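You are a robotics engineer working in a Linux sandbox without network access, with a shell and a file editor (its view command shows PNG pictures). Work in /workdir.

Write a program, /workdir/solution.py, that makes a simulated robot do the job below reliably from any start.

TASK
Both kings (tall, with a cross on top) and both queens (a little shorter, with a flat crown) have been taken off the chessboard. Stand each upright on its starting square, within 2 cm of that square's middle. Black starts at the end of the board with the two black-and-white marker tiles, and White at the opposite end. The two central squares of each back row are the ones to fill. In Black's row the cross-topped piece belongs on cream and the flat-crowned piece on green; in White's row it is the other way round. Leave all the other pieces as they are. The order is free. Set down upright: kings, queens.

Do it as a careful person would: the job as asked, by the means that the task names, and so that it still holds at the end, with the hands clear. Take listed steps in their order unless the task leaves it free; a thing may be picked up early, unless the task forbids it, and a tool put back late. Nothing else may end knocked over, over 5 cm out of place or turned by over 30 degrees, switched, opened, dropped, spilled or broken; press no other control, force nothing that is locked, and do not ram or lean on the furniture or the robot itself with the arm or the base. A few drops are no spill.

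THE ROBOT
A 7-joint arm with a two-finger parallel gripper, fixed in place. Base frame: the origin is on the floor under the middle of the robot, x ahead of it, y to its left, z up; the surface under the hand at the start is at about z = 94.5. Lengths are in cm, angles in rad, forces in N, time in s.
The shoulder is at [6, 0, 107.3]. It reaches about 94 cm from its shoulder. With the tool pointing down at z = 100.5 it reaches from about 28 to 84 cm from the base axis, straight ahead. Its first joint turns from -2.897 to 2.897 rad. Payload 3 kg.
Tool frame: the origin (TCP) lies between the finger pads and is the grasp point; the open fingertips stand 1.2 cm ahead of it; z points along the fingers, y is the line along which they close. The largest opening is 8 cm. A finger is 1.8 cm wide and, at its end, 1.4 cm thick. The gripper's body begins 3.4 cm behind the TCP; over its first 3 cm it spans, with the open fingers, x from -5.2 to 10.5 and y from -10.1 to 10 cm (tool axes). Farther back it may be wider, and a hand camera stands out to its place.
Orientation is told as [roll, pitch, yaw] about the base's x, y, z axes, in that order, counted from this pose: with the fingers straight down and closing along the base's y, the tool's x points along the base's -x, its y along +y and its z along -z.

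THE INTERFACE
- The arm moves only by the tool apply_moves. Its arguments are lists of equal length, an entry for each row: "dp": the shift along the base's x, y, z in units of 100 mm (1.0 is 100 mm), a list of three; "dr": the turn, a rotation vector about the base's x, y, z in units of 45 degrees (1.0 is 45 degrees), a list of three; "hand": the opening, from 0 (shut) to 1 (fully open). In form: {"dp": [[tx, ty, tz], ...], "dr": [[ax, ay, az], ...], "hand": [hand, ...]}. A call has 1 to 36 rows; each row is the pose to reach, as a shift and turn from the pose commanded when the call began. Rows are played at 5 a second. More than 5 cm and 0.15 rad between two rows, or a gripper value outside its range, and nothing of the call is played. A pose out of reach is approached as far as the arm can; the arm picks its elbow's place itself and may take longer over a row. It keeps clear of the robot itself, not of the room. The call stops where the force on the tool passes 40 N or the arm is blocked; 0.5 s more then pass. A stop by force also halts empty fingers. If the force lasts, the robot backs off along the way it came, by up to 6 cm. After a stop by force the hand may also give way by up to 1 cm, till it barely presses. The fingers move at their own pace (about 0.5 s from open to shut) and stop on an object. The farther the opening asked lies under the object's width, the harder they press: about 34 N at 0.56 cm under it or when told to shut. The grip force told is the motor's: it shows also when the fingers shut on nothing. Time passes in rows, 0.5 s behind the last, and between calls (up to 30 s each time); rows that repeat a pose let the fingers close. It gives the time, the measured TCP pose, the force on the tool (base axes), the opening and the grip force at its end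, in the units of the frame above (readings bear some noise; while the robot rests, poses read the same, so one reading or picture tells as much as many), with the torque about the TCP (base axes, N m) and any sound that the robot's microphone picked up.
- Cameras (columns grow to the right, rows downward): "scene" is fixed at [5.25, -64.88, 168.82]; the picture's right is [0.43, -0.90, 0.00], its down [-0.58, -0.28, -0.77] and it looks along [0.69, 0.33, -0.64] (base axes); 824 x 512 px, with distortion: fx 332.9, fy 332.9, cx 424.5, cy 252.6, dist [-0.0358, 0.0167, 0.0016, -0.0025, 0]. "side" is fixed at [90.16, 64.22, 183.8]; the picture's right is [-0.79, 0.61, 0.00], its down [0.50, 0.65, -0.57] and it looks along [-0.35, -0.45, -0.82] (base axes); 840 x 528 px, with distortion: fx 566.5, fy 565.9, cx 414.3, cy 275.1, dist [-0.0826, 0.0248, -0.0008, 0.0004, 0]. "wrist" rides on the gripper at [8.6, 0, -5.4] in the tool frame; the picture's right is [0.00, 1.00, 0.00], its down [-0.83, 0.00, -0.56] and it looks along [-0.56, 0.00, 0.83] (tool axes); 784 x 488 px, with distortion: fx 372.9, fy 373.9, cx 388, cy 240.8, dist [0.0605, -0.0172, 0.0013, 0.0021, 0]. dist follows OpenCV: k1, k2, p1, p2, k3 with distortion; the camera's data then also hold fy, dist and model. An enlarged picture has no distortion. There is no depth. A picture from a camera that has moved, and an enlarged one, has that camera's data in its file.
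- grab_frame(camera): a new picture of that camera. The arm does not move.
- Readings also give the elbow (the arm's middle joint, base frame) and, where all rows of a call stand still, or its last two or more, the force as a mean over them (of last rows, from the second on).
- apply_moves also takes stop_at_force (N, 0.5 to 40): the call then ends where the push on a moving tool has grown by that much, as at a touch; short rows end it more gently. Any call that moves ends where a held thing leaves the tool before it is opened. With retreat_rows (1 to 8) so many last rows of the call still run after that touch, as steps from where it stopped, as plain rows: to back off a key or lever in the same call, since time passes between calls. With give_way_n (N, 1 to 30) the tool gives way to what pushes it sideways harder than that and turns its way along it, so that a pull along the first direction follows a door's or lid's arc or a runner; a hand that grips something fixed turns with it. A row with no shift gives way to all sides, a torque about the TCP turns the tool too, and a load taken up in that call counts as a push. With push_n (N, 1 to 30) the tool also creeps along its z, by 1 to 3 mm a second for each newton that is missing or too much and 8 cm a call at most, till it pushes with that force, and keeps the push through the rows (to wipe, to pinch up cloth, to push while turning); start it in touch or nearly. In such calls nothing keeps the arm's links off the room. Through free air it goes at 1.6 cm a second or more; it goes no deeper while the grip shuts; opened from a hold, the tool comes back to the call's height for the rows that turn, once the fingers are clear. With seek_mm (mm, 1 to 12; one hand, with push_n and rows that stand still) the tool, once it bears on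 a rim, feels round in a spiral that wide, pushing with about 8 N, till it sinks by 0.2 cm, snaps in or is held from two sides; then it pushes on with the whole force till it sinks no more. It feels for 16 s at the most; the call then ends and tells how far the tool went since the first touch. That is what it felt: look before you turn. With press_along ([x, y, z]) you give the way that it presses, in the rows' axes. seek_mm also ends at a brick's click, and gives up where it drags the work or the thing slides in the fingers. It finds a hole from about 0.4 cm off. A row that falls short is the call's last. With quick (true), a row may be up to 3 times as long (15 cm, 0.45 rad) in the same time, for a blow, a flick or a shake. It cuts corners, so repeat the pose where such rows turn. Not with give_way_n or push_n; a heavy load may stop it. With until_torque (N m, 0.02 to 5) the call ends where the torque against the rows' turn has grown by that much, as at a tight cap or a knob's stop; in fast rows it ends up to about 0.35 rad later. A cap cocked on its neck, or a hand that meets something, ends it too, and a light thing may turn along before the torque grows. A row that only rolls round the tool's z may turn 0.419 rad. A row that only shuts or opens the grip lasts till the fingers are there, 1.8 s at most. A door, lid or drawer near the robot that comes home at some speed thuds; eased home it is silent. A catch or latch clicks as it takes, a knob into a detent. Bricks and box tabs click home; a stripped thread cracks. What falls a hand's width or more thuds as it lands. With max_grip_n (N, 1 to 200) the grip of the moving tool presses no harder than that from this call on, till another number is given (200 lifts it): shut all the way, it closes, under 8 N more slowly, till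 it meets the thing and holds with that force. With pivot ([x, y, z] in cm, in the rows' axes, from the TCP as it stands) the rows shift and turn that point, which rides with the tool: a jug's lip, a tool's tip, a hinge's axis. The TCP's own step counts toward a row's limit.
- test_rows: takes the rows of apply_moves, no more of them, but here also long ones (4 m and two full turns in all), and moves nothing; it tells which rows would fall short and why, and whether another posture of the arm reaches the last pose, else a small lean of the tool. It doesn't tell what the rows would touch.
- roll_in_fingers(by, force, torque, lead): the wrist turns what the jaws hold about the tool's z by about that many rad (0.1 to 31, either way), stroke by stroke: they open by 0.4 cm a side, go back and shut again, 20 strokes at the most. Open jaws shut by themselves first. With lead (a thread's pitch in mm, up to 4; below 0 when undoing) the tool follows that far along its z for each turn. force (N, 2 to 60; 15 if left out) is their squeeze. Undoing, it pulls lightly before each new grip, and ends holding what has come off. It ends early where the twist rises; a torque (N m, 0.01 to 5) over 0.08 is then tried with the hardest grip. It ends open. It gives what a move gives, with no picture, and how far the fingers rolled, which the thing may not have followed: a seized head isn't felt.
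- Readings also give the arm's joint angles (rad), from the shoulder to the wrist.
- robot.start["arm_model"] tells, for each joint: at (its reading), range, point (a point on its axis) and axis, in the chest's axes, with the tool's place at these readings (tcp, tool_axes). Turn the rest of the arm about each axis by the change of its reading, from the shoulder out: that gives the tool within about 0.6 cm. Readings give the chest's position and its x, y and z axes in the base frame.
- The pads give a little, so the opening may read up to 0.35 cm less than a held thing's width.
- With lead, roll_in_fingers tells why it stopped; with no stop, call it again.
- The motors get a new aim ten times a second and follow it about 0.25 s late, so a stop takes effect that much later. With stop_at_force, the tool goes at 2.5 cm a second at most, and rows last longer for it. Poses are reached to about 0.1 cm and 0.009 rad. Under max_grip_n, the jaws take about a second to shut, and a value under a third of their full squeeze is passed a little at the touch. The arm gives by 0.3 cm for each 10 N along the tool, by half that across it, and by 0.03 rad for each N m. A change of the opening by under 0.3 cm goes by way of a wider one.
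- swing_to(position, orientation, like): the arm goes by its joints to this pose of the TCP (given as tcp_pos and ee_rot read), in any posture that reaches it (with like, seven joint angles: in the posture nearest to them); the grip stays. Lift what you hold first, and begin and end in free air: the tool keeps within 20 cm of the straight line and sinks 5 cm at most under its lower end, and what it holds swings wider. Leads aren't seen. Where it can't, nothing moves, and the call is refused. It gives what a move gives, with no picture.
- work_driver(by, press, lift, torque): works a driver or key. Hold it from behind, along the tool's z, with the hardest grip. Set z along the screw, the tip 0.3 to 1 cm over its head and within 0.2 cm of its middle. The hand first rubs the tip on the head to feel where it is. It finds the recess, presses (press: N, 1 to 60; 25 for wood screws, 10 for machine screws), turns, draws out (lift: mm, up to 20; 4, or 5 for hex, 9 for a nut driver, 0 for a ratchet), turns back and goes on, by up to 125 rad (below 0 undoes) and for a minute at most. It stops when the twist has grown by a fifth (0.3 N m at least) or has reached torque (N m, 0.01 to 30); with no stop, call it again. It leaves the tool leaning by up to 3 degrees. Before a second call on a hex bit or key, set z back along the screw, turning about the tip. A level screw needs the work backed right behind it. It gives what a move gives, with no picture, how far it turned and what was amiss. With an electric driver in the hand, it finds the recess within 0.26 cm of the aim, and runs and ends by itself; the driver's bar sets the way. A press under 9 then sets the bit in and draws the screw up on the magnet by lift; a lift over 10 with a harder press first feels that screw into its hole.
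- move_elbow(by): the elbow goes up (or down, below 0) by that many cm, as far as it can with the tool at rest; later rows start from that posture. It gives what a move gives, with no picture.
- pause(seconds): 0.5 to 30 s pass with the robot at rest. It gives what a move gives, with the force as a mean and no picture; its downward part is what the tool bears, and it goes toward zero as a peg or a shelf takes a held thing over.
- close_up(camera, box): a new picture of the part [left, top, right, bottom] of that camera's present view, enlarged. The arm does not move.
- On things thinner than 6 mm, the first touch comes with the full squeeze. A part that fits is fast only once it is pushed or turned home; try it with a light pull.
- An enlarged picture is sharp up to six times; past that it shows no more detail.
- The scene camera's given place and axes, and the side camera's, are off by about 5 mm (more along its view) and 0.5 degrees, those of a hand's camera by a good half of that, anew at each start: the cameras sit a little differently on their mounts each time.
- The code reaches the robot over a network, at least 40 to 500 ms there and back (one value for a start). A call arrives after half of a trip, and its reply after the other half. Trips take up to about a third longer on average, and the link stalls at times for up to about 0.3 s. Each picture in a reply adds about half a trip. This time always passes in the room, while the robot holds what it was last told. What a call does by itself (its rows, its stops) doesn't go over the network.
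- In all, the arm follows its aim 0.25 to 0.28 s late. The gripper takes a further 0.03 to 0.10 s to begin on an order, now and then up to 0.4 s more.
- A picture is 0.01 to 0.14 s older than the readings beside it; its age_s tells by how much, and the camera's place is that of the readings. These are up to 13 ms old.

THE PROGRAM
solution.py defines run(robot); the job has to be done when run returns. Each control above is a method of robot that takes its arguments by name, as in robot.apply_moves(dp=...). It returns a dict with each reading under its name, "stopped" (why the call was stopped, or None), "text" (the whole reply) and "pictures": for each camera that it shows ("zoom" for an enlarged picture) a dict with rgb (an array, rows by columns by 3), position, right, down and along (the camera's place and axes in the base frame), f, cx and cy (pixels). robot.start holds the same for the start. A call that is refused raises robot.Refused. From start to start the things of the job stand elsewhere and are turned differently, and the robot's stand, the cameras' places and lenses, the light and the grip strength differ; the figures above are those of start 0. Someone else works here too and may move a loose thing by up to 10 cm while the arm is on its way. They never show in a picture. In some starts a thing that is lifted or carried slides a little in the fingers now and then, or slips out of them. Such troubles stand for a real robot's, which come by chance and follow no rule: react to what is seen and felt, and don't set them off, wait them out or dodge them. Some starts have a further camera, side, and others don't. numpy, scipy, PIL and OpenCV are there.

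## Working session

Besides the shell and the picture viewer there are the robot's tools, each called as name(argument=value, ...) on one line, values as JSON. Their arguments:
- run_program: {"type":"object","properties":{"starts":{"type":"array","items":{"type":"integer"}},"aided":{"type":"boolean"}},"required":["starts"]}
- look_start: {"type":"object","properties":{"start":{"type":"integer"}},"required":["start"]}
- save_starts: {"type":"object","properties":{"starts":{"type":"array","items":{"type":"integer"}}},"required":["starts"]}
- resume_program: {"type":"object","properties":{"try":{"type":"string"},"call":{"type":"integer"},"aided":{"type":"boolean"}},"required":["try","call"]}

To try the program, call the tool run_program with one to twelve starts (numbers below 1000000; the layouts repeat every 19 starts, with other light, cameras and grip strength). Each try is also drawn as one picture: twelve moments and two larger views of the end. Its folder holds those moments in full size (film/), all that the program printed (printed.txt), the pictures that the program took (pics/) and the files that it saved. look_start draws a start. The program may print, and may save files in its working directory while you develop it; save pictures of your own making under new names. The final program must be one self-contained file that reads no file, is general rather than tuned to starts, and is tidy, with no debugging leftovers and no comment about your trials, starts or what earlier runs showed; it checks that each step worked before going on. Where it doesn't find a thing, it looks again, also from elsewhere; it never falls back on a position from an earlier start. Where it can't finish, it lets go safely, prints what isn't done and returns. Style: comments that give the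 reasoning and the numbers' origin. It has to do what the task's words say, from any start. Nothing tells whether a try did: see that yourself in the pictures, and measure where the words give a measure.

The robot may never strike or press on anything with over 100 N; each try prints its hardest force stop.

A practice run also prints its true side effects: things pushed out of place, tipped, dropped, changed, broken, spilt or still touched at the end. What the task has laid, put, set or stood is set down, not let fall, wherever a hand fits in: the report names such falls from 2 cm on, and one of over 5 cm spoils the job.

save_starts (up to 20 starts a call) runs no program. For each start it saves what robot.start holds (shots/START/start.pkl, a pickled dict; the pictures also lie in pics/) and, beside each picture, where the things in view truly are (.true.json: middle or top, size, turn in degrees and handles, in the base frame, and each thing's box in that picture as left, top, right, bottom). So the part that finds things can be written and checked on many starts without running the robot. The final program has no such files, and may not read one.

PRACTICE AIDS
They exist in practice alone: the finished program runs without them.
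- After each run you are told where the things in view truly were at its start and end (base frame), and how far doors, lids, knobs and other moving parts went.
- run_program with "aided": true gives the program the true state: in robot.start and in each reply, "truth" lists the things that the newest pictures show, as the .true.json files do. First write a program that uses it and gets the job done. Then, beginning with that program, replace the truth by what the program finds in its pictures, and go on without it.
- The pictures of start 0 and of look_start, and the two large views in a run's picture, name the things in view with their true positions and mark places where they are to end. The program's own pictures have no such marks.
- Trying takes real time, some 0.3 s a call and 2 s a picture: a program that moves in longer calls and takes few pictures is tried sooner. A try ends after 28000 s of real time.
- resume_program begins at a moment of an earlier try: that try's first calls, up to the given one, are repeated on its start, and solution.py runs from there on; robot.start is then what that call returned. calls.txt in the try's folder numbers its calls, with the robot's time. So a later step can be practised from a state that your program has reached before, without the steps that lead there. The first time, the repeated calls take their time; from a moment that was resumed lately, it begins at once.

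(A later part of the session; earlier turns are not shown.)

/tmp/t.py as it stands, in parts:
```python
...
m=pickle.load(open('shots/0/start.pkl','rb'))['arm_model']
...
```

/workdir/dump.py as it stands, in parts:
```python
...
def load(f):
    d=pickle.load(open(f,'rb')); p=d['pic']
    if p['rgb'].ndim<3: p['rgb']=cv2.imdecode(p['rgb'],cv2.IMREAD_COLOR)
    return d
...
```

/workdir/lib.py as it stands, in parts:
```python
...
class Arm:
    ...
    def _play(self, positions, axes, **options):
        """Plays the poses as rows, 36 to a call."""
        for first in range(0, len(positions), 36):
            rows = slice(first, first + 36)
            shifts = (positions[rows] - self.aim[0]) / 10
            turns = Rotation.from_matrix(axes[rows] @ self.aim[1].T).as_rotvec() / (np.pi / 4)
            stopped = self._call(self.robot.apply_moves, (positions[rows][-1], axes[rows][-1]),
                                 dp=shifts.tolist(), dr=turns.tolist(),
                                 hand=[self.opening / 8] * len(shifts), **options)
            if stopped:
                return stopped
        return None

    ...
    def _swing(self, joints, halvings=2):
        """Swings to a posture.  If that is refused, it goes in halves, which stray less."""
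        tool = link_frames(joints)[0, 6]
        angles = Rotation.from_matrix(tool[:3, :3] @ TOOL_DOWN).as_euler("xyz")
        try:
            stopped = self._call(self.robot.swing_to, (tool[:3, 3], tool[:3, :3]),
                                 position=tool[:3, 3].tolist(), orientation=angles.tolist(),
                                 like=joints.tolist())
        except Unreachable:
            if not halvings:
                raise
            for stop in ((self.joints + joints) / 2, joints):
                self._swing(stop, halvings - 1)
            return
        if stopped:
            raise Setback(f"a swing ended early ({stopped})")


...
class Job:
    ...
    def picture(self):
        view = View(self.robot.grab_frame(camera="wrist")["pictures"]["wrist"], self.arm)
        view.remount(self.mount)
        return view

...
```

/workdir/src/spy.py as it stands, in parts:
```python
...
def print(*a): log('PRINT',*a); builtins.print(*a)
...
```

View /workdir/runs/048_start2029/film.png

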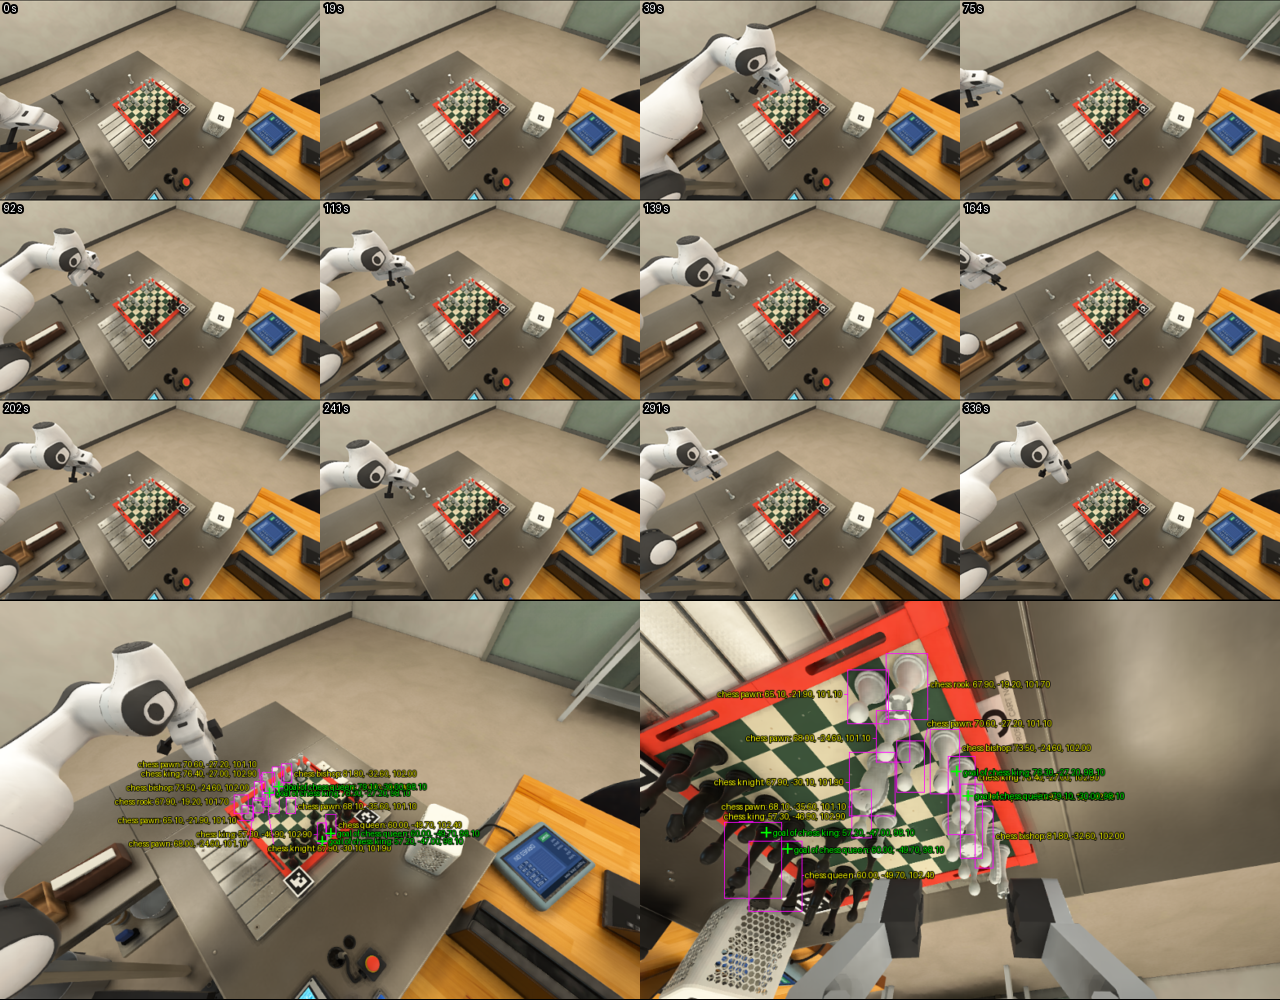

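run_program(starts=[40015,51226,62437,73648,84859,96070,107281,118492,129703,140914,152125,163336])

```text
start 40015: the program ran to its end; ended at 383 s after 168 calls; force stops 0; side effects: none; picture: runs/049_start40015/film.png
truly, at the start (base frame, cm): chess king middle [96.2, -7.1, 99.3], turned 94.0 degrees; square e8 top [55.6, 52.8, 98.1], turned 1.0 degrees; chess queen middle [79.3, -0.8, 98.8], turned 68.0 degrees; square d8 top [51.7, 52.7, 98.1], turned 1.0 degrees; chess king middle [68.4, 1.8, 99.3], turned 110.0 degrees; square e1 top [56.1, 25.3, 98.1], turned 1.0 degrees; chess queen middle [32.9, -6.2, 98.8], turned 88.0 degrees; square d1 top [52.2, 25.2, 98.1], turned 1.0 degrees; chess rook middle [40.4, 25.0, 101.7], turned -118.0 degrees; chess knight middle [44.1, 25.2, 101.9], turned 150.0 degrees; chess bishop middle [48.4, 25.2, 102.0], turned -179.0 degrees; chess pawn middle [40.3, 29.1, 101.1], turned -74.0 degrees; chess pawn middle [44.4, 29.0, 101.1], turned -176.0 degrees; chess pawn middle [48.2, 29.1, 101.1], turned -2.0 degrees; chess bishop middle [60.0, 25.4, 102.0], turned 81.0 degrees; chess pawn middle [60.1, 29.3, 101.1], turned -169.0 degrees
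truly, at the end (base frame, cm): chess king middle [55.7, 52.4, 102.9], turned -171.0 degrees; square e8 top [55.6, 52.8, 98.1], turned 1.0 degrees; chess queen middle [51.9, 52.5, 102.4], turned -166.0 degrees; square d8 top [51.7, 52.7, 98.1], turned 1.0 degrees; chess king middle [56.1, 25.4, 102.9], turned 89.0 degrees; square e1 top [56.1, 25.3, 98.1], turned 1.0 degrees; chess queen middle [52.2, 24.9, 102.4], turned 50.0 degrees; square d1 top [52.2, 25.2, 98.1], turned 1.0 degrees; chess pawn middle [48.0, 41.0, 101.1], turned -27.0 degrees; chess pawn middle [51.9, 44.9, 101.1], turned -158.0 degrees; chess pawn middle [44.2, 48.6, 101.1], turned -156.0 degrees; chess knight middle [44.1, 52.4, 101.9], turned -50.0 degrees; chess bishop middle [47.8, 52.7, 102.0], turned -37.0 degrees; chess pawn middle [52.1, 37.1, 101.1], turned -26.0 degrees; chess pawn middle [40.0, 48.5, 101.1], turned -16.0 degrees; chess pawn middle [55.6, 48.7, 101.1], turned -87.0 degrees
truly, parts that move: top drawer slides from 0 (shut) to 300 (open) mm: 0 at the start, 0 to 0 on the way, 0 at the end; middle drawer slides from 0 (shut) to 300 (open) mm: 0 at the start, 0 to 0 on the way, 0 at the end; clock start key slides from 0 (shut) to 2 (open) mm: -0 at the start, -0 to -0 on the way, -0 at the end; clock lever turns from -4 (shut) to 4 (open) degrees: -3.5 at the start, -3.5 to -3.5 on the way, -3.5 at the end; clock reset key slides from 0 (shut) to 2 (open) mm: -0 at the start, -0 to -0 on the way, -0 at the end

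start 51226: the program ran to its end; ended at 398 s after 167 calls; force stops 0; side effects: none; picture: runs/049_start51226/film.png
truly, at the start (base frame, cm): chess king middle [99.6, 3.6, 99.3], turned -89.0 degrees; square e8 top [49.3, 42.8, 98.1], turned 1.0 degrees; chess queen middle [92.5, 4.5, 98.8], turned -35.0 degrees; square d8 top [45.4, 42.7, 98.1], turned 1.0 degrees; chess king middle [59.0, -21.8, 99.3], turned -81.0 degrees; square e1 top [49.8, 15.3, 98.1], turned 1.0 degrees; chess queen middle [61.6, -16.1, 98.8], turned -173.0 degrees; square d1 top [45.9, 15.2, 98.1], turned 1.0 degrees; chess knight middle [37.8, 15.2, 101.9], turned 150.0 degrees; chess bishop middle [42.1, 15.2, 102.0], turned -179.0 degrees; chess pawn middle [38.1, 19.0, 101.1], turned -176.0 degrees; chess rook middle [34.1, 15.0, 101.7], turned -118.0 degrees; chess pawn middle [41.9, 19.1, 101.1], turned -2.0 degrees; chess pawn middle [34.0, 19.1, 101.1], turned -74.0 degrees; chess pawn middle [45.8, 27.1, 101.1], turned -26.0 degrees; chess pawn middle [41.7, 31.0, 101.1], turned -27.0 degrees
truly, at the end (base frame, cm): chess king middle [49.5, 42.5, 102.9], turned -89.0 degrees; square e8 top [49.3, 42.8, 98.1], turned 1.0 degrees; chess queen middle [45.8, 42.3, 102.4], turned 90.0 degrees; square d8 top [45.4, 42.7, 98.1], turned 1.0 degrees; chess king middle [49.9, 15.5, 102.9], turned -99.0 degrees; square e1 top [49.8, 15.3, 98.1], turned 1.0 degrees; chess queen middle [45.8, 15.4, 102.4], turned 164.0 degrees; square d1 top [45.9, 15.2, 98.1], turned 1.0 degrees; chess pawn middle [41.7, 31.0, 101.1], turned -27.0 degrees; chess pawn middle [45.6, 34.9, 101.1], turned -158.0 degrees; chess knight middle [37.8, 42.4, 101.9], turned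 -50.0 degrees; chess pawn middle [37.9, 38.6, 101.1], turned -156.0 degrees; chess bishop middle [41.5, 42.7, 102.0], turned -37.0 degrees; chess pawn middle [45.8, 27.1, 101.1], turned -26.0 degrees; chess pawn middle [33.7, 38.5, 101.1], turned -16.0 degrees; chess pawn middle [49.3, 38.7, 101.1], turned -87.0 degrees
truly, parts that move: top drawer slides from 0 (shut) to 300 (open) mm: 0 at the start, 0 to 0 on the way, 0 at the end; clock lever turns from -4 (shut) to 4 (open) degrees: -3.5 at the start, -3.5 to -3.5 on the way, -3.5 at the end; clock start key slides from 0 (shut) to 2 (open) mm: -0 at the start, -0 to -0 on the way, -0 at the end; clock reset key slides from 0 (shut) to 2 (open) mm: -0 at the start, -0 to -0 on the way, -0 at the end; middle drawer slides from 0 (shut) to 300 (open) mm: 0 at the start, 0 to 0 on the way, 0 at the end

start 62437: the program ran to its end; ended at 329 s after 130 calls; force stops 0; side effects: none; picture: runs/049_start62437/film.png
truly, at the start (base frame, cm): chess king middle [75.5, -7.0, 99.3], turned 91.0 degrees; square e8 top [50.1, 47.8, 98.1], turned 1.0 degrees; chess queen middle [67.8, -17.1, 98.8], turned 123.0 degrees; square d8 top [46.2, 47.7, 98.1], turned 1.0 degrees; chess king middle [65.8, 4.2, 99.3], turned -89.0 degrees; square e1 top [50.6, 20.3, 98.1], turned 1.0 degrees; chess queen middle [35.3, -14.7, 98.8], turned -142.0 degrees; square d1 top [46.7, 20.2, 98.1], turned 1.0 degrees; top drawer middle [49.2, -18.6, 80.8], slid to 0.0 (shut 0.0, open 30.0); chess knight middle [38.6, 20.2, 101.9], turned 150.0 degrees; chess rook middle [34.9, 20.0, 101.7], turned -118.0 degrees; chess bishop middle [42.9, 20.2, 102.0], turned -179.0 degrees
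truly, at the end (base frame, cm): chess king middle [50.2, 47.5, 102.9], turned -171.0 degrees; square e8 top [50.1, 47.8, 98.1], turned 1.0 degrees; chess queen middle [46.4, 47.5, 102.4], turned -97.0 degrees; square d8 top [46.2, 47.7, 98.1], turned 1.0 degrees; chess king middle [50.5, 20.4, 102.9], turned -158.0 degrees; square e1 top [50.6, 20.3, 98.1], turned 1.0 degrees; chess queen middle [46.5, 20.4, 102.4], turned -163.0 degrees; square d1 top [46.7, 20.2, 98.1], turned 1.0 degrees; chess pawn middle [42.5, 36.0, 101.1], turned -27.0 degrees; chess pawn middle [46.4, 39.9, 101.1], turned -158.0 degrees; chess pawn middle [38.7, 43.6, 101.1], turned -156.0 degrees; chess knight middle [38.6, 47.4, 101.9], turned -50.0 degrees; chess bishop middle [42.3, 47.7, 102.0], turned -37.0 degrees; chess pawn middle [46.6, 32.1, 101.1], turned -26.0 degrees; chess pawn middle [50.1, 43.7, 101.1], turned -87.0 degrees; chess pawn middle [34.5, 43.5, 101.1], turned -16.0 degrees
truly, parts that move: top drawer slides from 0 (shut) to 300 (open) mm: 0 at the start, 0 to 0 on the way, 0 at the end; middle drawer slides from 0 (shut) to 300 (open) mm: 0 at the start, 0 to 0 on the way, 0 at the end; clock start key slides from 0 (shut) to 2 (open) mm: -0 at the start, -0 to -0 on the way, -0 at the end; clock lever turns from -4 (shut) to 4 (open) degrees: -3.5 at the start, -3.5 to -3.5 on the way, -3.5 at the end; clock reset key slides from 0 (shut) to 2 (open) mm: -0 at the start, -0 to -0 on the way, -0 at the end

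start 73648: the program ran to its end; ended at 433 s after 166 calls; force stops 0; side effects: none; picture: runs/049_start73648/film.png
truly, at the start (base frame, cm): chess king middle [65.9, -58.9, 99.3], turned 161.0 degrees; square e8 top [80.3, -19.8, 98.1], turned -44.0 degrees; chess queen middle [61.3, -68.9, 98.8], turned 48.0 degrees; square d8 top [77.5, -17.1, 98.1], turned -44.0 degrees; chess king middle [32.5, -27.3, 99.3], turned 131.0 degrees; square e1 top [61.3, -39.6, 98.1], turned -44.0 degrees; chess queen middle [15.3, -32.0, 98.8], turned -66.0 degrees; square d1 top [58.4, -36.8, 98.1], turned -44.0 degrees; chess rook middle [50.0, -28.7, 101.7], turned -163.0 degrees; chess pawn middle [52.7, -25.8, 101.1], turned -119.0 degrees; chess knight middle [52.7, -31.2, 101.9], turned 105.0 degrees; chess pawn middle [55.6, -28.7, 101.1], turned 139.0 degrees; chess bishop middle [55.7, -34.2, 102.0], turned 136.0 degrees; chess pawn middle [58.4, -31.3, 101.1], turned -47.0 degrees; chess pawn middle [66.3, -11.7, 101.1], turned -61.0 degrees; chess pawn middle [66.6, -22.8, 101.1], turned -72.0 degrees
truly, at the end (base frame, cm): chess king middle [80.2, -20.1, 102.9], turned -110.0 degrees; square e8 top [80.3, -19.8, 98.1], turned -44.0 degrees; chess queen middle [77.5, -17.3, 102.4], turned -172.0 degrees; square d8 top [77.5, -17.1, 98.1], turned -44.0 degrees; chess king middle [61.4, -39.3, 102.9], turned 96.0 degrees; square e1 top [61.3, -39.6, 98.1], turned -44.0 degrees; chess queen middle [58.5, -36.7, 102.4], turned -88.0 degrees; square d1 top [58.4, -36.8, 98.1], turned -44.0 degrees; chess knight middle [52.7, -31.2, 101.9], turned 105.0 degrees; chess rook middle [50.0, -28.7, 101.7], turned -163.0 degrees; chess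 bishop middle [55.7, -34.2, 102.0], turned 136.0 degrees; chess pawn middle [55.6, -28.7, 101.1], turned 139.0 degrees; chess pawn middle [52.7, -25.8, 101.1], turned -119.0 degrees; chess pawn middle [58.4, -31.3, 101.1], turned -47.0 degrees; chess bishop middle [64.1, -42.2, 102.0], turned 36.0 degrees; chess pawn middle [67.0, -39.6, 101.1], turned 146.0 degrees
truly, parts that move: clock lever turns from -4 (shut) to 4 (open) degrees: -3.5 at the start, -3.5 to -3.5 on the way, -3.5 at the end; clock start key slides from 0 (shut) to 2 (open) mm: -0 at the start, -0 to -0 on the way, -0 at the end; clock reset key slides from 0 (shut) to 2 (open) mm: -0 at the start, -0 to -0 on the way, -0 at the end

start 84859: the program ran to its end; ended at 343 s after 160 calls; force stops 0; side effects: none; picture: runs/049_start84859/film.png
truly, at the start (base frame, cm): chess king middle [57.1, -63.8, 99.3], turned 147.0 degrees; square e8 top [81.5, -14.0, 98.1], turned -44.0 degrees; chess queen middle [68.7, -54.3, 98.8], turned 59.0 degrees; square d8 top [78.7, -11.3, 98.1], turned -44.0 degrees; chess king middle [24.2, -36.9, 99.3], turned -65.0 degrees; square e1 top [62.4, -33.7, 98.1], turned -44.0 degrees; chess queen middle [29.8, -28.9, 98.8], turned -137.0 degrees; square d1 top [59.6, -31.0, 98.1], turned -44.0 degrees; chess rook middle [51.2, -22.9, 101.7], turned -163.0 degrees; top drawer middle [21.6, -47.9, 80.8], slid to 0.0 (shut 0.0, open 30.0)
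truly, at the end (base frame, cm): chess king middle [81.4, -14.2, 102.9], turned -105.0 degrees; square e8 top [81.5, -14.0, 98.1], turned -44.0 degrees; chess queen middle [78.6, -11.6, 102.4], turned 152.0 degrees; square d8 top [78.7, -11.3, 98.1], turned -44.0 degrees; chess king middle [62.6, -33.3, 102.9], turned -94.0 degrees; square e1 top [62.4, -33.7, 98.1], turned -44.0 degrees; chess queen middle [60.1, -30.4, 102.4], turned 161.0 degrees; square d1 top [59.6, -31.0, 98.1], turned -44.0 degrees; chess knight middle [53.8, -25.3, 101.9], turned 105.0 degrees; chess bishop middle [56.9, -28.3, 102.0], turned 136.0 degrees; chess rook middle [51.2, -22.9, 101.7], turned -163.0 degrees; chess pawn middle [56.8, -22.8, 101.1], turned 139.0 degrees; chess pawn middle [59.6, -25.5, 101.1], turned -47.0 degrees; chess pawn middle [53.9, -19.9, 101.1], turned -119.0 degrees; chess bishop middle [65.3, -36.4, 102.0], turned 36.0 degrees; chess pawn middle [68.1, -33.7, 101.1], turned 146.0 degrees
truly, parts that move: top drawer slides from 0 (shut) to 300 (open) mm: 0 at the start, 0 to 0 on the way, 0 at the end; clock lever turns from -4 (shut) to 4 (open) degrees: -3.5 at the start, -3.5 to -3.5 on the way, -3.5 at the end; clock start key slides from 0 (shut) to 2 (open) mm: -0 at the start, -0 to -0 on the way, -0 at the end; clock reset key slides from 0 (shut) to 2 (open) mm: -0 at the start, -0 to -0 on the way, -0 at the end

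start 96070: the program ran to its end; ended at 1592 s after 566 calls; force stops 0; side effects: black queen tipped; picture: runs/049_start96070/film.png
truly, at the start (base frame, cm): chess king middle [85.8, -2.9, 99.3], turned 93.0 degrees; square e8 top [61.5, 37.8, 98.1], turned 1.0 degrees; chess queen middle [91.5, -3.8, 98.8], turned -90.0 degrees; square d8 top [57.6, 37.7, 98.1], turned 1.0 degrees; chess king middle [82.0, -10.2, 99.3], turned 141.0 degrees; square e1 top [62.0, 10.3, 98.1], turned 1.0 degrees; chess queen middle [55.0, -5.0, 98.8], turned 0.0 degrees; square d1 top [58.1, 10.2, 98.1], turned 1.0 degrees; chess knight middle [50.0, 10.2, 101.9], turned 150.0 degrees; chess pawn middle [50.3, 14.0, 101.1], turned -176.0 degrees; chess pawn middle [54.1, 14.1, 101.1], turned -2.0 degrees; chess bishop middle [54.3, 10.2, 102.0], turned -179.0 degrees; chess pawn middle [58.0, 22.1, 101.1], turned -26.0 degrees; chess pawn middle [53.9, 26.0, 101.1], turned -27.0 degrees; chess pawn middle [46.2, 14.1, 101.1], turned -74.0 degrees; chess rook middle [46.3, 10.0, 101.7], turned -118.0 degrees
truly, at the end (base frame, cm): chess king middle [61.4, 37.4, 102.9], turned 148.0 degrees; square e8 top [61.5, 37.8, 98.1], turned 1.0 degrees; chess queen middle [15.3, 11.9, 5.9], turned 91.0 degrees; square d8 top [57.6, 37.7, 98.1], turned 1.0 degrees; chess king middle [62.0, 10.5, 102.9], turned 117.0 degrees; square e1 top [62.0, 10.3, 98.1], turned 1.0 degrees; chess queen middle [58.0, 10.3, 102.4], turned -58.0 degrees; square d1 top [58.1, 10.2, 98.1], turned 1.0 degrees; chess knight middle [50.0, 37.4, 101.9], turned -50.0 degrees; chess pawn middle [50.1, 33.6, 101.1], turned -156.0 degrees; chess bishop middle [53.7, 37.7,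 102.0], turned -37.0 degrees; chess pawn middle [53.9, 26.0, 101.1], turned -27.0 degrees; chess pawn middle [57.8, 29.9, 101.1], turned -158.0 degrees; chess pawn middle [45.9, 33.5, 101.1], turned -16.0 degrees; chess rook middle [45.7, 37.5, 101.7], turned 90.0 degrees; chess pawn middle [61.5, 33.7, 101.1], turned -87.0 degrees
truly, parts that move: clock start key slides from 0 (shut) to 2 (open) mm: -0 at the start, -0 to -0 on the way, -0 at the end; clock lever turns from -4 (shut) to 4 (open) degrees: -3.5 at the start, -3.5 to -3.5 on the way, -3.5 at the end; clock reset key slides from 0 (shut) to 2 (open) mm: -0 at the start, -0 to -0 on the way, -0 at the end; pendant start key slides from 0 (shut) to 1 (open) mm: -0 at the start, -0 to -0 on the way, -0 at the end; emergency stop button slides from 0 (shut) to 6 (open) mm: 0 at the start, 0 to 0 on the way, 0 at the end; laptop power button slides from 0 (shut) to 2 (open) mm: -0 at the start, -0 to -0 on the way, -0 at the end
Setback: the black queen slipped out.
Not done: the black queen wasn't found.

start 107281: the program ran to its end; ended at 385 s after 164 calls; force stops 0; side effects: none; picture: runs/049_start107281/film.png
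truly, at the start (base frame, cm): chess king middle [97.0, -2.3, 99.3], turned -60.0 degrees; square e8 top [54.5, 52.8, 98.1], turned 1.0 degrees; chess queen middle [74.0, 10.0, 98.8], turned 0.0 degrees; square d8 top [50.6, 52.7, 98.1], turned 1.0 degrees; chess king middle [41.4, 1.8, 99.3], turned -99.0 degrees; square e1 top [55.0, 25.3, 98.1], turned 1.0 degrees; chess queen middle [28.0, 12.3, 98.8], turned -106.0 degrees; square d1 top [51.1, 25.2, 98.1], turned 1.0 degrees; chess pawn middle [38.9, 48.5, 101.1], turned -16.0 degrees; chess rook middle [38.7, 52.5, 101.7], turned 90.0 degrees; chess knight middle [43.0, 52.4, 101.9], turned -50.0 degrees; chess pawn middle [43.1, 48.6, 101.1], turned -156.0 degrees; chess pawn middle [39.2, 29.1, 101.1], turned -74.0 degrees; chess rook middle [39.3, 25.0, 101.7], turned -118.0 degrees; chess pawn middle [46.9, 41.0, 101.1], turned -27.0 degrees; chess bishop middle [46.7, 52.7, 102.0], turned -37.0 degrees
truly, at the end (base frame, cm): chess king middle [54.5, 52.5, 102.9], turned 31.0 degrees; square e8 top [54.5, 52.8, 98.1], turned 1.0 degrees; chess queen middle [50.7, 52.6, 102.4], turned 116.0 degrees; square d8 top [50.6, 52.7, 98.1], turned 1.0 degrees; chess king middle [54.8, 25.5, 102.9], turned -149.0 degrees; square e1 top [55.0, 25.3, 98.1], turned 1.0 degrees; chess queen middle [51.0, 25.4, 102.4], turned -154.0 degrees; square d1 top [51.1, 25.2, 98.1], turned 1.0 degrees; chess knight middle [43.0, 25.2, 101.9], turned 150.0 degrees; chess rook middle [39.3, 25.0, 101.7], turned -118.0 degrees; chess bishop middle [47.3, 25.2, 102.0], turned -179.0 degrees; chess pawn middle [43.3, 29.0, 101.1], turned -176.0 degrees; chess pawn middle [39.2, 29.1, 101.1], turned -74.0 degrees; chess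 pawn middle [47.1, 29.1, 101.1], turned -2.0 degrees; chess bishop middle [58.9, 25.4, 102.0], turned 81.0 degrees; chess pawn middle [59.0, 29.3, 101.1], turned -169.0 degrees
truly, parts that move: clock start key slides from 0 (shut) to 2 (open) mm: -0 at the start, -0 to -0 on the way, -0 at the end; clock reset key slides from 0 (shut) to 2 (open) mm: -0 at the start, -0 to -0 on the way, -0 at the end; clock lever turns from -4 (shut) to 4 (open) degrees: -3.5 at the start, -3.5 to -3.5 on the way, -3.5 at the end; top drawer slides from 0 (shut) to 300 (open) mm: 0 at the start, 0 to 0 on the way, 0 at the end

start 118492: the program ran to its end; ended at 355 s after 159 calls; force stops 0; side effects: none; picture: runs/049_start118492/film.png
truly, at the start (base frame, cm): chess king middle [61.3, -60.3, 99.3], turned 56.0 degrees; square e8 top [75.1, -7.5, 98.1], turned -44.0 degrees; chess queen middle [70.9, -61.1, 98.8], turned 131.0 degrees; square d8 top [72.3, -4.8, 98.1], turned -44.0 degrees; chess king middle [52.2, -52.9, 99.3], turned 144.0 degrees; square e1 top [56.0, -27.3, 98.1], turned -44.0 degrees; chess queen middle [24.0, -48.4, 98.8], turned -28.0 degrees; square d1 top [53.2, -24.5, 98.1], turned -44.0 degrees; chess knight middle [47.4, -18.9, 101.9], turned 105.0 degrees; chess bishop middle [50.5, -21.9, 102.0], turned 136.0 degrees; chess rook middle [44.7, -16.4, 101.7], turned -163.0 degrees; chess bishop middle [58.8, -29.9, 102.0], turned 36.0 degrees; chess pawn middle [53.2, -19.0, 101.1], turned -47.0 degrees; chess pawn middle [50.4, -16.4, 101.1], turned 139.0 degrees; chess pawn middle [47.5, -13.4, 101.1], turned -119.0 degrees; chess pawn middle [61.7, -27.3, 101.1], turned 146.0 degrees
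truly, at the end (base frame, cm): chess king middle [75.0, -7.8, 102.9], turned 65.0 degrees; square e8 top [75.1, -7.5, 98.1], turned -44.0 degrees; chess queen middle [72.2, -5.0, 102.4], turned -89.0 degrees; square d8 top [72.3, -4.8, 98.1], turned -44.0 degrees; chess king middle [56.1, -27.0, 102.9], turned 105.0 degrees; square e1 top [56.0, -27.3, 98.1], turned -44.0 degrees; chess queen middle [53.3, -24.3, 102.4], turned -45.0 degrees; square d1 top [53.2, -24.5, 98.1], turned -44.0 degrees; chess knight middle [47.4, -18.9, 101.9], turned 105.0 degrees; chess rook middle [44.7, -16.4, 101.7], turned -163.0 degrees; chess bishop middle [50.5, -21.9, 102.0], turned 136.0 degrees; chess pawn middle [50.4, -16.4, 101.1], turned 139.0 degrees; chess pawn middle [47.5, -13.4, 101.1], turned -119.0 degrees; chess pawn middle [53.2, -19.0, 101.1], turned -47.0 degrees; chess bishop middle [58.8, -29.9, 102.0], turned 36.0 degrees; chess pawn middle [61.5, -16.1, 101.1], turned -71.0 degrees
truly, parts that move: clock start key slides from 0 (shut) to 2 (open) mm: -0 at the start, -0 to -0 on the way, -0 at the end; clock lever turns from -4 (shut) to 4 (open) degrees: -3.5 at the start, -3.5 to -3.5 on the way, -3.5 at the end; clock reset key slides from 0 (shut) to 2 (open) mm: -0 at the start, -0 to -0 on the way, -0 at the end; top drawer slides from 0 (shut) to 300 (open) mm: 0 at the start, 0 to 0 on the way, 0 at the end; middle drawer slides from 0 (shut) to 300 (open) mm: 0 at the start, 0 to 0 on the way, 0 at the end

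start 129703: the program ran to its end; ended at 366 s after 147 calls; force stops 0; side effects: none; picture: runs/049_start129703/film.png
truly, at the start (base frame, cm): chess king middle [91.1, -9.4, 99.3], turned -177.0 degrees; square e8 top [52.8, 42.8, 98.1], turned 1.0 degrees; chess queen middle [52.4, -6.7, 98.8], turned 157.0 degrees; square d8 top [48.9, 42.7, 98.1], turned 1.0 degrees; chess king middle [55.7, 2.8, 99.3], turned 95.0 degrees; square e1 top [53.3, 15.3, 98.1], turned 1.0 degrees; chess queen middle [59.2, -2.8, 98.8], turned -66.0 degrees; square d1 top [49.4, 15.2, 98.1], turned 1.0 degrees; chess pawn middle [41.6, 19.0, 101.1], turned -176.0 degrees; chess knight middle [41.3, 15.2, 101.9], turned 150.0 degrees; chess pawn middle [37.5, 19.1, 101.1], turned -74.0 degrees; chess pawn middle [45.4, 19.1, 101.1], turned -2.0 degrees; chess rook middle [37.6, 15.0, 101.7], turned -118.0 degrees; chess bishop middle [45.6, 15.2, 102.0], turned -179.0 degrees; chess pawn middle [45.2, 31.0, 101.1], turned -27.0 degrees; chess pawn middle [49.3, 27.1, 101.1], turned -26.0 degrees
truly, at the end (base frame, cm): chess king middle [52.8, 42.5, 102.9], turned -166.0 degrees; chess queen middle [49.0, 42.6, 102.4], turned -67.0 degrees; square d8 top [48.9, 42.7, 98.1], turned 1.0 degrees; chess king middle [53.3, 15.5, 102.9], turned 29.0 degrees; square e1 top [53.3, 15.3, 98.1], turned 1.0 degrees; chess queen middle [49.3, 15.3, 102.4], turned -46.0 degrees; square d1 top [49.4, 15.2, 98.1], turned 1.0 degrees; chess knight middle [41.3, 15.2, 101.9], turned 150.0 degrees; chess bishop middle [45.6, 15.2, 102.0], turned -179.0 degrees; chess rook middle [37.6, 15.0, 101.7], turned -118.0 degrees; chess pawn middle [41.6, 19.0, 101.1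], turned -176.0 degrees; chess pawn middle [45.4, 19.1, 101.1], turned -2.0 degrees; chess pawn middle [37.5, 19.1, 101.1], turned -74.0 degrees; chess bishop middle [57.2, 15.4, 102.0], turned 81.0 degrees; chess pawn middle [57.3, 19.3, 101.1], turned -169.0 degrees; chess knight middle [57.2, 23.3, 101.9], turned 60.0 degrees
truly, parts that move: top drawer slides from 0 (shut) to 300 (open) mm: 0 at the start, 0 to 0 on the way, 0 at the end; clock start key slides from 0 (shut) to 2 (open) mm: -0 at the start, -0 to -0 on the way, -0 at the end; clock lever turns from -4 (shut) to 4 (open) degrees: -3.5 at the start, -3.5 to -3.5 on the way, -3.5 at the end; clock reset key slides from 0 (shut) to 2 (open) mm: -0 at the start, -0 to -0 on the way, -0 at the end

start 140914: the program ran to its end; ended at 295 s after 126 calls; force stops 0; side effects: none; picture: runs/049_start140914/film.png
truly, at the start (base frame, cm): chess king middle [75.0, -7.1, 99.3], turned 36.0 degrees; square e8 top [53.6, 42.8, 98.1], turned 1.0 degrees; chess queen middle [79.0, -0.3, 98.8], turned 91.0 degrees; square d8 top [49.7, 42.7, 98.1], turned 1.0 degrees; chess king middle [62.0, -7.0, 99.3], turned -176.0 degrees; square e1 top [54.1, 15.3, 98.1], turned 1.0 degrees; chess queen middle [48.2, -5.8, 98.8], turned -150.0 degrees; square d1 top [50.2, 15.2, 98.1], turned 1.0 degrees; chess bishop middle [46.4, 15.2, 102.0], turned -179.0 degrees; chess knight middle [42.1, 15.2, 101.9], turned 150.0 degrees; chess bishop middle [58.0, 15.4, 102.0], turned 81.0 degrees; chess rook middle [38.4, 15.0, 101.7], turned -118.0 degrees; chess pawn middle [46.2, 19.1, 101.1], turned -2.0 degrees; chess pawn middle [42.4, 19.0, 101.1], turned -176.0 degrees; chess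 pawn middle [58.1, 19.3, 101.1], turned -169.0 degrees; chess rook middle [65.7, 15.5, 101.7], turned -70.0 degrees
truly, at the end (base frame, cm): chess king middle [53.6, 42.5, 102.9], turned 39.0 degrees; square e8 top [53.6, 42.8, 98.1], turned 1.0 degrees; chess queen middle [50.0, 42.4, 102.4], turned -120.0 degrees; square d8 top [49.7, 42.7, 98.1], turned 1.0 degrees; chess king middle [54.0, 15.6, 102.9], turned 149.0 degrees; square e1 top [54.1, 15.3, 98.1], turned 1.0 degrees; chess queen middle [50.1, 15.5, 102.4], turned 177.0 degrees; square d1 top [50.2, 15.2, 98.1], turned 1.0 degrees; chess knight middle [42.1, 15.2, 101.9], turned 150.0 degrees; chess rook middle [38.4, 15.0, 101.7], turned -118.0 degrees; chess bishop middle [46.4, 15.2, 102.0], turned -179.0 degrees; chess pawn middle [42.4, 19.0, 101.1], turned -176.0 degrees; chess pawn middle [38.3, 19.1, 101.1], turned -74.0 degrees; chess pawn middle [46.2, 19.1, 101.1], turned -2.0 degrees; chess bishop middle [58.0, 15.4, 102.0], turned 81.0 degrees; chess pawn middle [58.1, 19.3, 101.1], turned -169.0 degrees
truly, parts that move: clock start key slides from 0 (shut) to 2 (open) mm: -0 at the start, -0 to -0 on the way, -0 at the end; clock lever turns from -4 (shut) to 4 (open) degrees: -3.5 at the start, -3.5 to -3.5 on the way, -3.5 at the end

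start 152125: the program ran to its end; ended at 362 s after 154 calls; force stops 0; side effects: none; picture: runs/049_start152125/film.png
truly, at the start (base frame, cm): chess king middle [77.4, 9.5, 99.3], turned 175.0 degrees; square e8 top [73.3, 47.8, 98.1], turned 1.0 degrees; chess queen middle [81.0, -14.8, 98.8], turned -10.0 degrees; square d8 top [69.4, 47.7, 98.1], turned 1.0 degrees; chess king middle [83.8, -2.6, 99.3], turned -89.0 degrees; square e1 top [73.8, 20.3, 98.1], turned 1.0 degrees; chess queen middle [53.7, 0.7, 98.8], turned -92.0 degrees; square d1 top [69.9, 20.2, 98.1], turned 1.0 degrees; chess rook middle [58.1, 20.0, 101.7], turned -118.0 degrees
truly, at the end (base frame, cm): chess king middle [73.4, 47.5, 102.9], turned -158.0 degrees; square e8 top [73.3, 47.8, 98.1], turned 1.0 degrees; chess queen middle [69.5, 47.4, 102.4], turned 124.0 degrees; square d8 top [69.4, 47.7, 98.1], turned 1.0 degrees; chess king middle [73.8, 20.5, 102.9], turned -130.0 degrees; square e1 top [73.8, 20.3, 98.1], turned 1.0 degrees; chess queen middle [69.8, 20.4, 102.4], turned -135.0 degrees; square d1 top [69.9, 20.2, 98.1], turned 1.0 degrees; chess knight middle [61.8, 20.2, 101.9], turned 150.0 degrees; chess rook middle [58.1, 20.0, 101.7], turned -118.0 degrees; chess bishop middle [66.1, 20.2, 102.0], turned -179.0 degrees; chess pawn middle [62.1, 24.0, 101.1], turned -176.0 degrees; chess pawn middle [58.0, 24.1, 101.1], turned -74.0 degrees; chess pawn middle [65.9, 24.1, 101.1], turned -2.0 degrees; chess bishop middle [77.7, 20.4, 102.0], turned 81.0 degrees; chess pawn middle [69.8, 32.1, 101.1], turned -26.0 degrees
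truly, parts that move: clock start key slides from 0 (shut) to 2 (open) mm: -0 at the start, -0 to -0 on the way, -0 at the end; clock reset key slides from 0 (shut) to 2 (open) mm: -0 at the start, -0 to -0 on the way, -0 at the end; clock lever turns from -4 (shut) to 4 (open) degrees: -3.5 at the start, -3.5 to -3.5 on the way, -3.5 at the end

start 163336: the program ran to its end; ended at 2178 s after 747 calls; force stops 0; side effects: none; picture: runs/049_start163336/film.png
truly, at the start (base frame, cm): chess king middle [92.3, -3.0, 99.3], turned 64.0 degrees; square e8 top [56.3, 52.8, 98.1], turned 1.0 degrees; chess queen middle [74.0, 10.0, 98.8], turned 0.0 degrees; square d8 top [52.4, 52.7, 98.1], turned 1.0 degrees; chess king middle [56.6, -13.4, 99.3], turned 61.0 degrees; square e1 top [56.8, 25.3, 98.1], turned 1.0 degrees; chess queen middle [37.8, -6.1, 98.8], turned -177.0 degrees; square d1 top [52.9, 25.2, 98.1], turned 1.0 degrees; top drawer middle [49.2, -13.6, 80.8], slid to 0.0 (shut 0.0, open 30.0)
truly, at the end (base frame, cm): chess king middle [56.5, 52.7, 102.9], turned 138.0 degrees; square e8 top [56.3, 52.8, 98.1], turned 1.0 degrees; chess queen middle [52.5, 52.5, 102.4], turned 130.0 degrees; square d8 top [52.4, 52.7, 98.1], turned 1.0 degrees; chess king middle [56.6, 25.4, 102.9], turned 81.0 degrees; square e1 top [56.8, 25.3, 98.1], turned 1.0 degrees; chess queen middle [52.8, 25.4, 102.4], turned 149.0 degrees; square d1 top [52.9, 25.2, 98.1], turned 1.0 degrees; chess knight middle [44.8, 25.2, 101.9], turned 150.0 degrees; chess bishop middle [49.1, 25.2, 102.0], turned -179.0 degrees; chess rook middle [41.1, 25.0, 101.7], turned -118.0 degrees; chess pawn middle [48.9, 29.1, 101.1], turned -2.0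 degrees; chess pawn middle [45.1, 29.0, 101.1], turned -176.0 degrees; chess pawn middle [41.0, 29.1, 101.1], turned -74.0 degrees; chess bishop middle [60.7, 25.4, 102.0], turned 81.0 degrees; chess pawn middle [60.8, 29.3, 101.1], turned -169.0 degrees
truly, parts that move: top drawer slides from 0 (shut) to 300 (open) mm: 0 at the start, 0 to 0 on the way, 0 at the end; clock start key slides from 0 (shut) to 2 (open) mm: -0 at the start, -0 to -0 on the way, -0 at the end; clock lever turns from -4 (shut) to 4 (open) degrees: -3.5 at the start, -3.5 to -3.5 on the way, -3.5 at the end; clock reset key slides from 0 (shut) to 2 (open) mm: -0 at the start, -0 to -0 on the way, -0 at the end; pendant start key slides from 0 (shut) to 1 (open) mm: -0 at the start, -0 to -0 on the way, -0 at the end; middle drawer slides from 0 (shut) to 300 (open) mm: 0 at the start, 0 to 0 on the way, 0 at the end
Setback: a move ended early (stopped in row 12: the held thing left the tool; the commanded pose is now the measured one).
Setback: a move ended early (stopped in row 9: the held thing left the tool; the commanded pose is now the measured one).
```

View /workdir/runs/049_start96070/film.png

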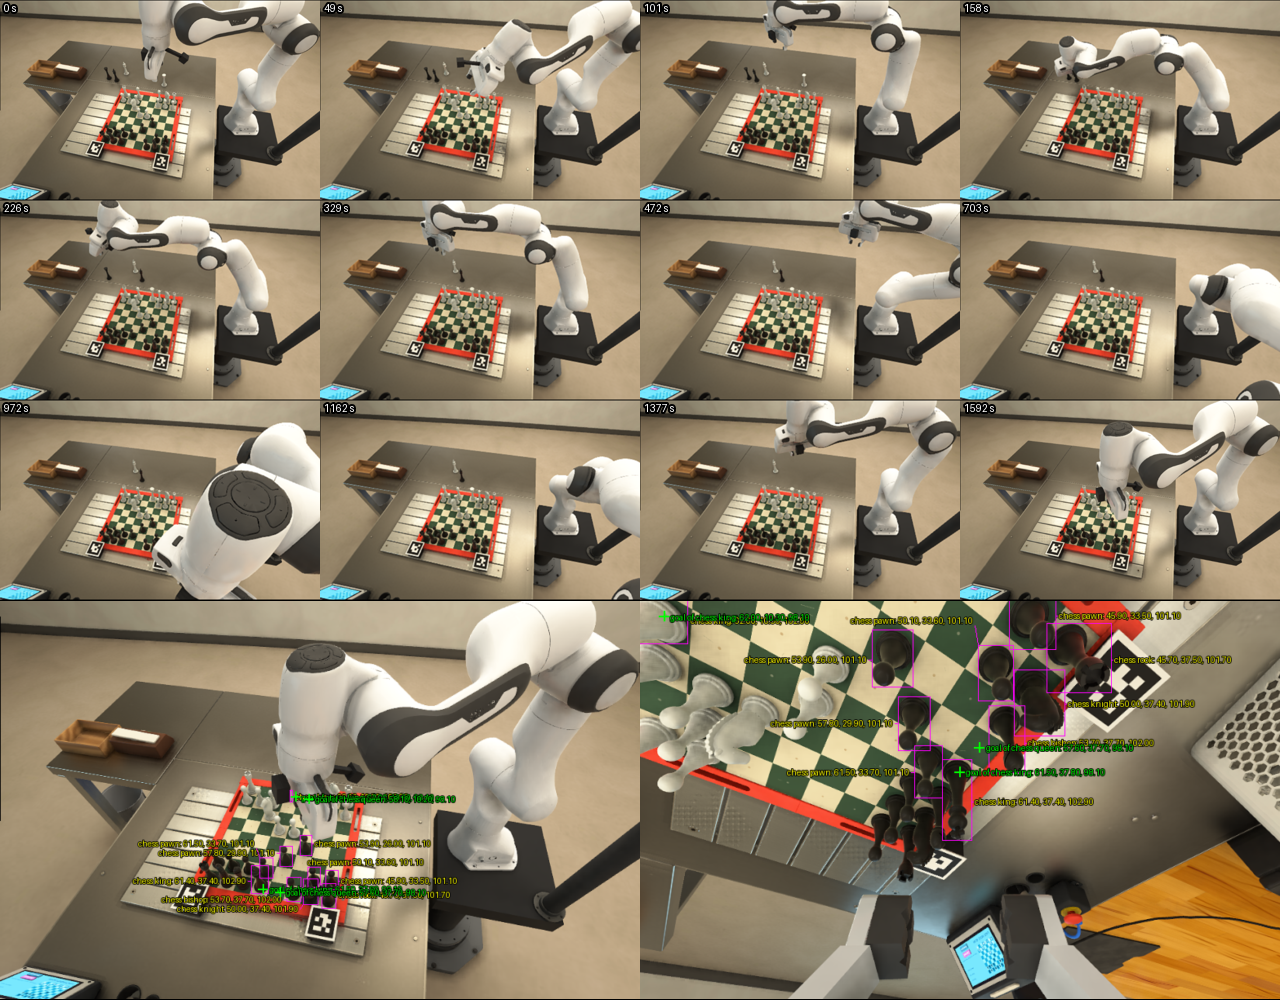

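```bash
cd /workdir; awk '{printf "%s:%s:%s  ", $1,$2,$4} NR%8==0{print ""}' runs/049_start96070/calls.txt | sed 's/apply_moves/M/g; s/swing_to/S/g; s/grab_frame/G/g' | head -24; ls runs/049_start96070/pics | head -50 | tr '\n' ' '; for d in runs/049_start*; do echo "$d: $(cat $d/printed.txt | wc -l)"; done
```

```text
1:0.8:M  2:2.6:S  3:2.7:G  4:4.6:S  5:4.7:G  6:6.7:S  7:6.7:G  8:8.6:S  
9:8.7:G  10:11.0:S  11:11.0:G  12:12.9:S  13:13.0:G  14:14.9:S  15:15.0:G  16:17.7:S  
17:17.8:G  18:23.7:S  19:23.8:G  20:26.2:S  21:26.2:G  22:28.3:S  23:28.4:G  24:31.1:S  
25:31.1:G  26:35.6:S  27:38.5:S  28:38.6:G  29:41.6:S  30:41.7:G  31:48.8:S  32:48.9:G  
33:69.2:S  34:69.3:G  35:72.2:S  36:72.3:G  37:75.2:S  38:75.3:G  39:78.3:S  40:78.4:G  
41:80.6:S  42:82.6:S  43:82.7:G  44:85.8:S  45:85.8:G  46:89.0:S  47:89.1:G  48:91.6:S  
49:91.7:G  50:100.9:S  51:102.8:S  52:104.6:M  53:104.7:G  54:107.9:M  55:110.1:M  56:113.1:M  
57:120.9:M  58:121.0:G  59:126.3:M  60:129.4:M  61:130.8:M  62:133.4:M  63:135.6:S  64:135.7:G  
65:137.8:S  66:137.9:G  67:139.9:S  68:140.0:G  69:141.8:S  70:141.9:G  71:148.9:S  72:150.8:M  
73:150.8:G  74:154.1:M  75:154.9:M  76:155.7:M  77:157.7:M  78:165.2:M  79:168.4:M  80:169.8:M  
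81:172.8:M  82:174.7:S  83:176.6:S  84:178.4:S  85:178.5:G  86:180.4:S  87:180.5:G  88:182.4:S  
89:184.0:S  90:184.1:G  91:189.8:S  92:191.4:S  93:193.2:M  94:193.3:G  95:196.5:M  96:198.5:M  
97:201.9:M  98:205.0:M  99:206.4:M  100:209.4:M  101:211.0:S  102:211.1:G  103:213.4:S  104:213.4:G  
105:215.3:S  106:216.9:S  107:217.0:G  108:223.5:S  109:226.2:S  110:228.1:M  111:228.1:G  112:231.3:M  
113:233.5:M  114:236.5:M  115:238.5:S  116:240.4:S  117:240.5:G  118:243.2:M  119:244.6:M  120:245.8:M  
121:247.6:S  122:249.2:S  123:250.9:S  124:251.0:G  125:254.1:S  126:254.2:G  127:256.6:S  128:256.7:G  
129:261.2:S  130:261.3:G  131:262.7:S  132:262.8:G  133:264.5:S  134:264.6:G  135:268.5:S  136:268.6:G  
137:275.0:S  138:275.1:G  139:288.9:S  140:289.0:G  141:292.2:S  142:292.3:G  143:297.1:S  144:297.2:G  
145:311.8:S  146:314.0:S  147:314.1:G  148:316.9:S  149:317.0:G  150:319.6:S  151:319.6:G  152:323.4:S  
153:325.4:S  154:325.5:G  155:329.3:S  156:329.4:G  157:342.6:S  158:344.7:S  159:344.8:G  160:349.8:S  
161:349.9:G  162:372.0:S  163:372.1:G  164:375.3:S  165:375.4:G  166:378.2:S  167:379.7:S  168:379.8:G  
169:383.9:S  170:384.0:G  171:397.9:S  172:398.0:G  173:400.7:S  174:400.8:G  175:403.9:S  176:403.9:G  
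177:407.0:S  178:408.9:S  179:409.0:G  180:410.9:S  181:411.0:G  182:413.1:S  183:413.2:G  184:415.2:S  
185:415.2:G  186:417.5:S  187:417.6:G  188:419.5:S  189:419.6:G  190:421.5:S  191:421.6:G  192:424.2:S  
000_scene.json 000_scene.png 000_side.json 000_side.png 000_wrist.json 000_wrist.png 003_wrist.json 003_wrist.png 005_wrist.json 005_wrist.png 008_wrist.json 008_wrist.png 010_wrist.json 010_wrist.png 012_wrist.json 012_wrist.png 015_wrist.json 015_wrist.png 017_wrist.json 017_wrist.png 019_wrist.json 019_wrist.png 022_wrist.json 022_wrist.png 024_wrist.json 024_wrist.png 026_wrist.json 026_wrist.png 029_wrist.json 029_wrist.png 033_wrist.json 033_wrist.png 035_wrist.json 035_wrist.png 038_wrist.json 038_wrist.png 041_wrist.json 041_wrist.png 043_wrist.json 043_wrist.png 046_wrist.json 046_wrist.png 048_wrist.json 048_wrist.png 052_wrist.json 052_wrist.png 055_wrist.json 055_wrist.png 057_wrist.json 057_wrist.png runs/049_start107281: 0
runs/049_start118492: 0
runs/049_start129703: 0
runs/049_start140914: 0
runs/049_start152125: 0
runs/049_start163336: 2
runs/049_start40015: 0
runs/049_start51226: 0
runs/049_start62437: 0
runs/049_start73648: 0
runs/049_start84859: 0
runs/049_start96070: 2
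```

```bash
cd /workdir && ls runs/049_start96070/pics | grep png | sed -n 28,52p | tr '\n' ' '; python3 - <<'E'
import glob,json,cv2,numpy as np
fs=sorted(glob.glob('runs/049_start96070/pics/*_wrist.png'))
for i,f in enumerate(fs[30:44]):
    j=json.load(open(f[:-3]+'json'))
    print(30+i,f[-14:],np.round(j['position'],1),np.round(j['along'],2), j.get('time'))
E
sed -n 108,122p runs/049_start96070/calls.txt
```

```text
072_wrist.png 079_wrist.png 082_wrist.png 084_wrist.png 086_wrist.png 090_wrist.png 105_wrist.png 107_wrist.png 110_wrist.png 115_wrist.png 124_wrist.png 127_wrist.png 130_wrist.png 135_wrist.png 142_wrist.png 149_wrist.png 152_wrist.png 154_wrist.png 156_wrist.png 158_wrist.png 160_wrist.png 163_wrist.png 165_wrist.png 168_wrist.png 170_wrist.png 30 /090_wrist.png [ 89.   -7.  114.7] [-0.16  0.19 -0.97] None
31 /105_wrist.png [ 61.5  -7.6 122.1] [ 0.67 -0.09 -0.74] None
32 /107_wrist.png [ 70.8  -3.  122.1] [ 0.67 -0.03 -0.74] None
33 /110_wrist.png [ 49.   -4.4 122.1] [ 0.67 -0.07 -0.74] None
34 /115_wrist.png [ 72.1 -11.5 110.6] [ 0.69  0.08 -0.72] None
35 /124_wrist.png [ 56.3  -9.8 122.2] [ 0.66 -0.12 -0.74] None
36 /127_wrist.png [ 70.8  -3.  122.2] [ 0.67 -0.03 -0.74] None
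37 /130_wrist.png [ 49.   -4.4 122.1] [ 0.67 -0.07 -0.74] None
38 /135_wrist.png [ 95.6  -4.8 115.3] [-0.16  0.03 -0.99] None
39 /142_wrist.png [ 53.9 -12.  125.4] [-0.08  0.14 -0.99] None
40 /149_wrist.png [ 31.2  -4.5 122.1] [ 0.66 -0.11 -0.74] None
41 /152_wrist.png [ 41.3 -26.  122.1] [ 0.34  0.58 -0.74] None
42 /154_wrist.png [ 65.  -23.9 122.1] [-0.43  0.51 -0.74] None
43 /156_wrist.png [ 56.3  -9.7 122.1] [ 0.66 -0.13 -0.74] None
108 223.5 s swing_to
109 226.2 s swing_to
110 228.1 s apply_moves
111 228.1 s grab_frame
112 231.3 s apply_moves
113 233.5 s apply_moves
114 236.5 s apply_moves
115 238.5 s swing_to
116 240.4 s swing_to
117 240.5 s grab_frame
118 243.2 s apply_moves
119 244.6 s apply_moves
120 245.8 s apply_moves
121 247.6 s swing_to
122 249.2 s swing_to
```

```bash
cd /workdir && python3 - <<'E'
import cv2,numpy as np
d='runs/049_start96070/pics/'
ims=[cv2.imread(d+n+'_wrist.png') for n in ('130','135','142','149')]
cv2.imwrite('/tmp/m.png',cv2.resize(np.vstack([np.hstack(ims[:2]),np.hstack(ims[2:])]),None,fx=0.85,fy=0.85,interpolation=cv2.INTER_AREA))
E
ls runs/049_start96070/film
```

```text
00_0s.png
01_49s.png
02_101s.png
03_158s.png
04_226s.png
05_329s.png
06_472s.png
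07_703s.png
08_972s.png
09_1162s.png
10_1377s.png
11_1592s.png
```

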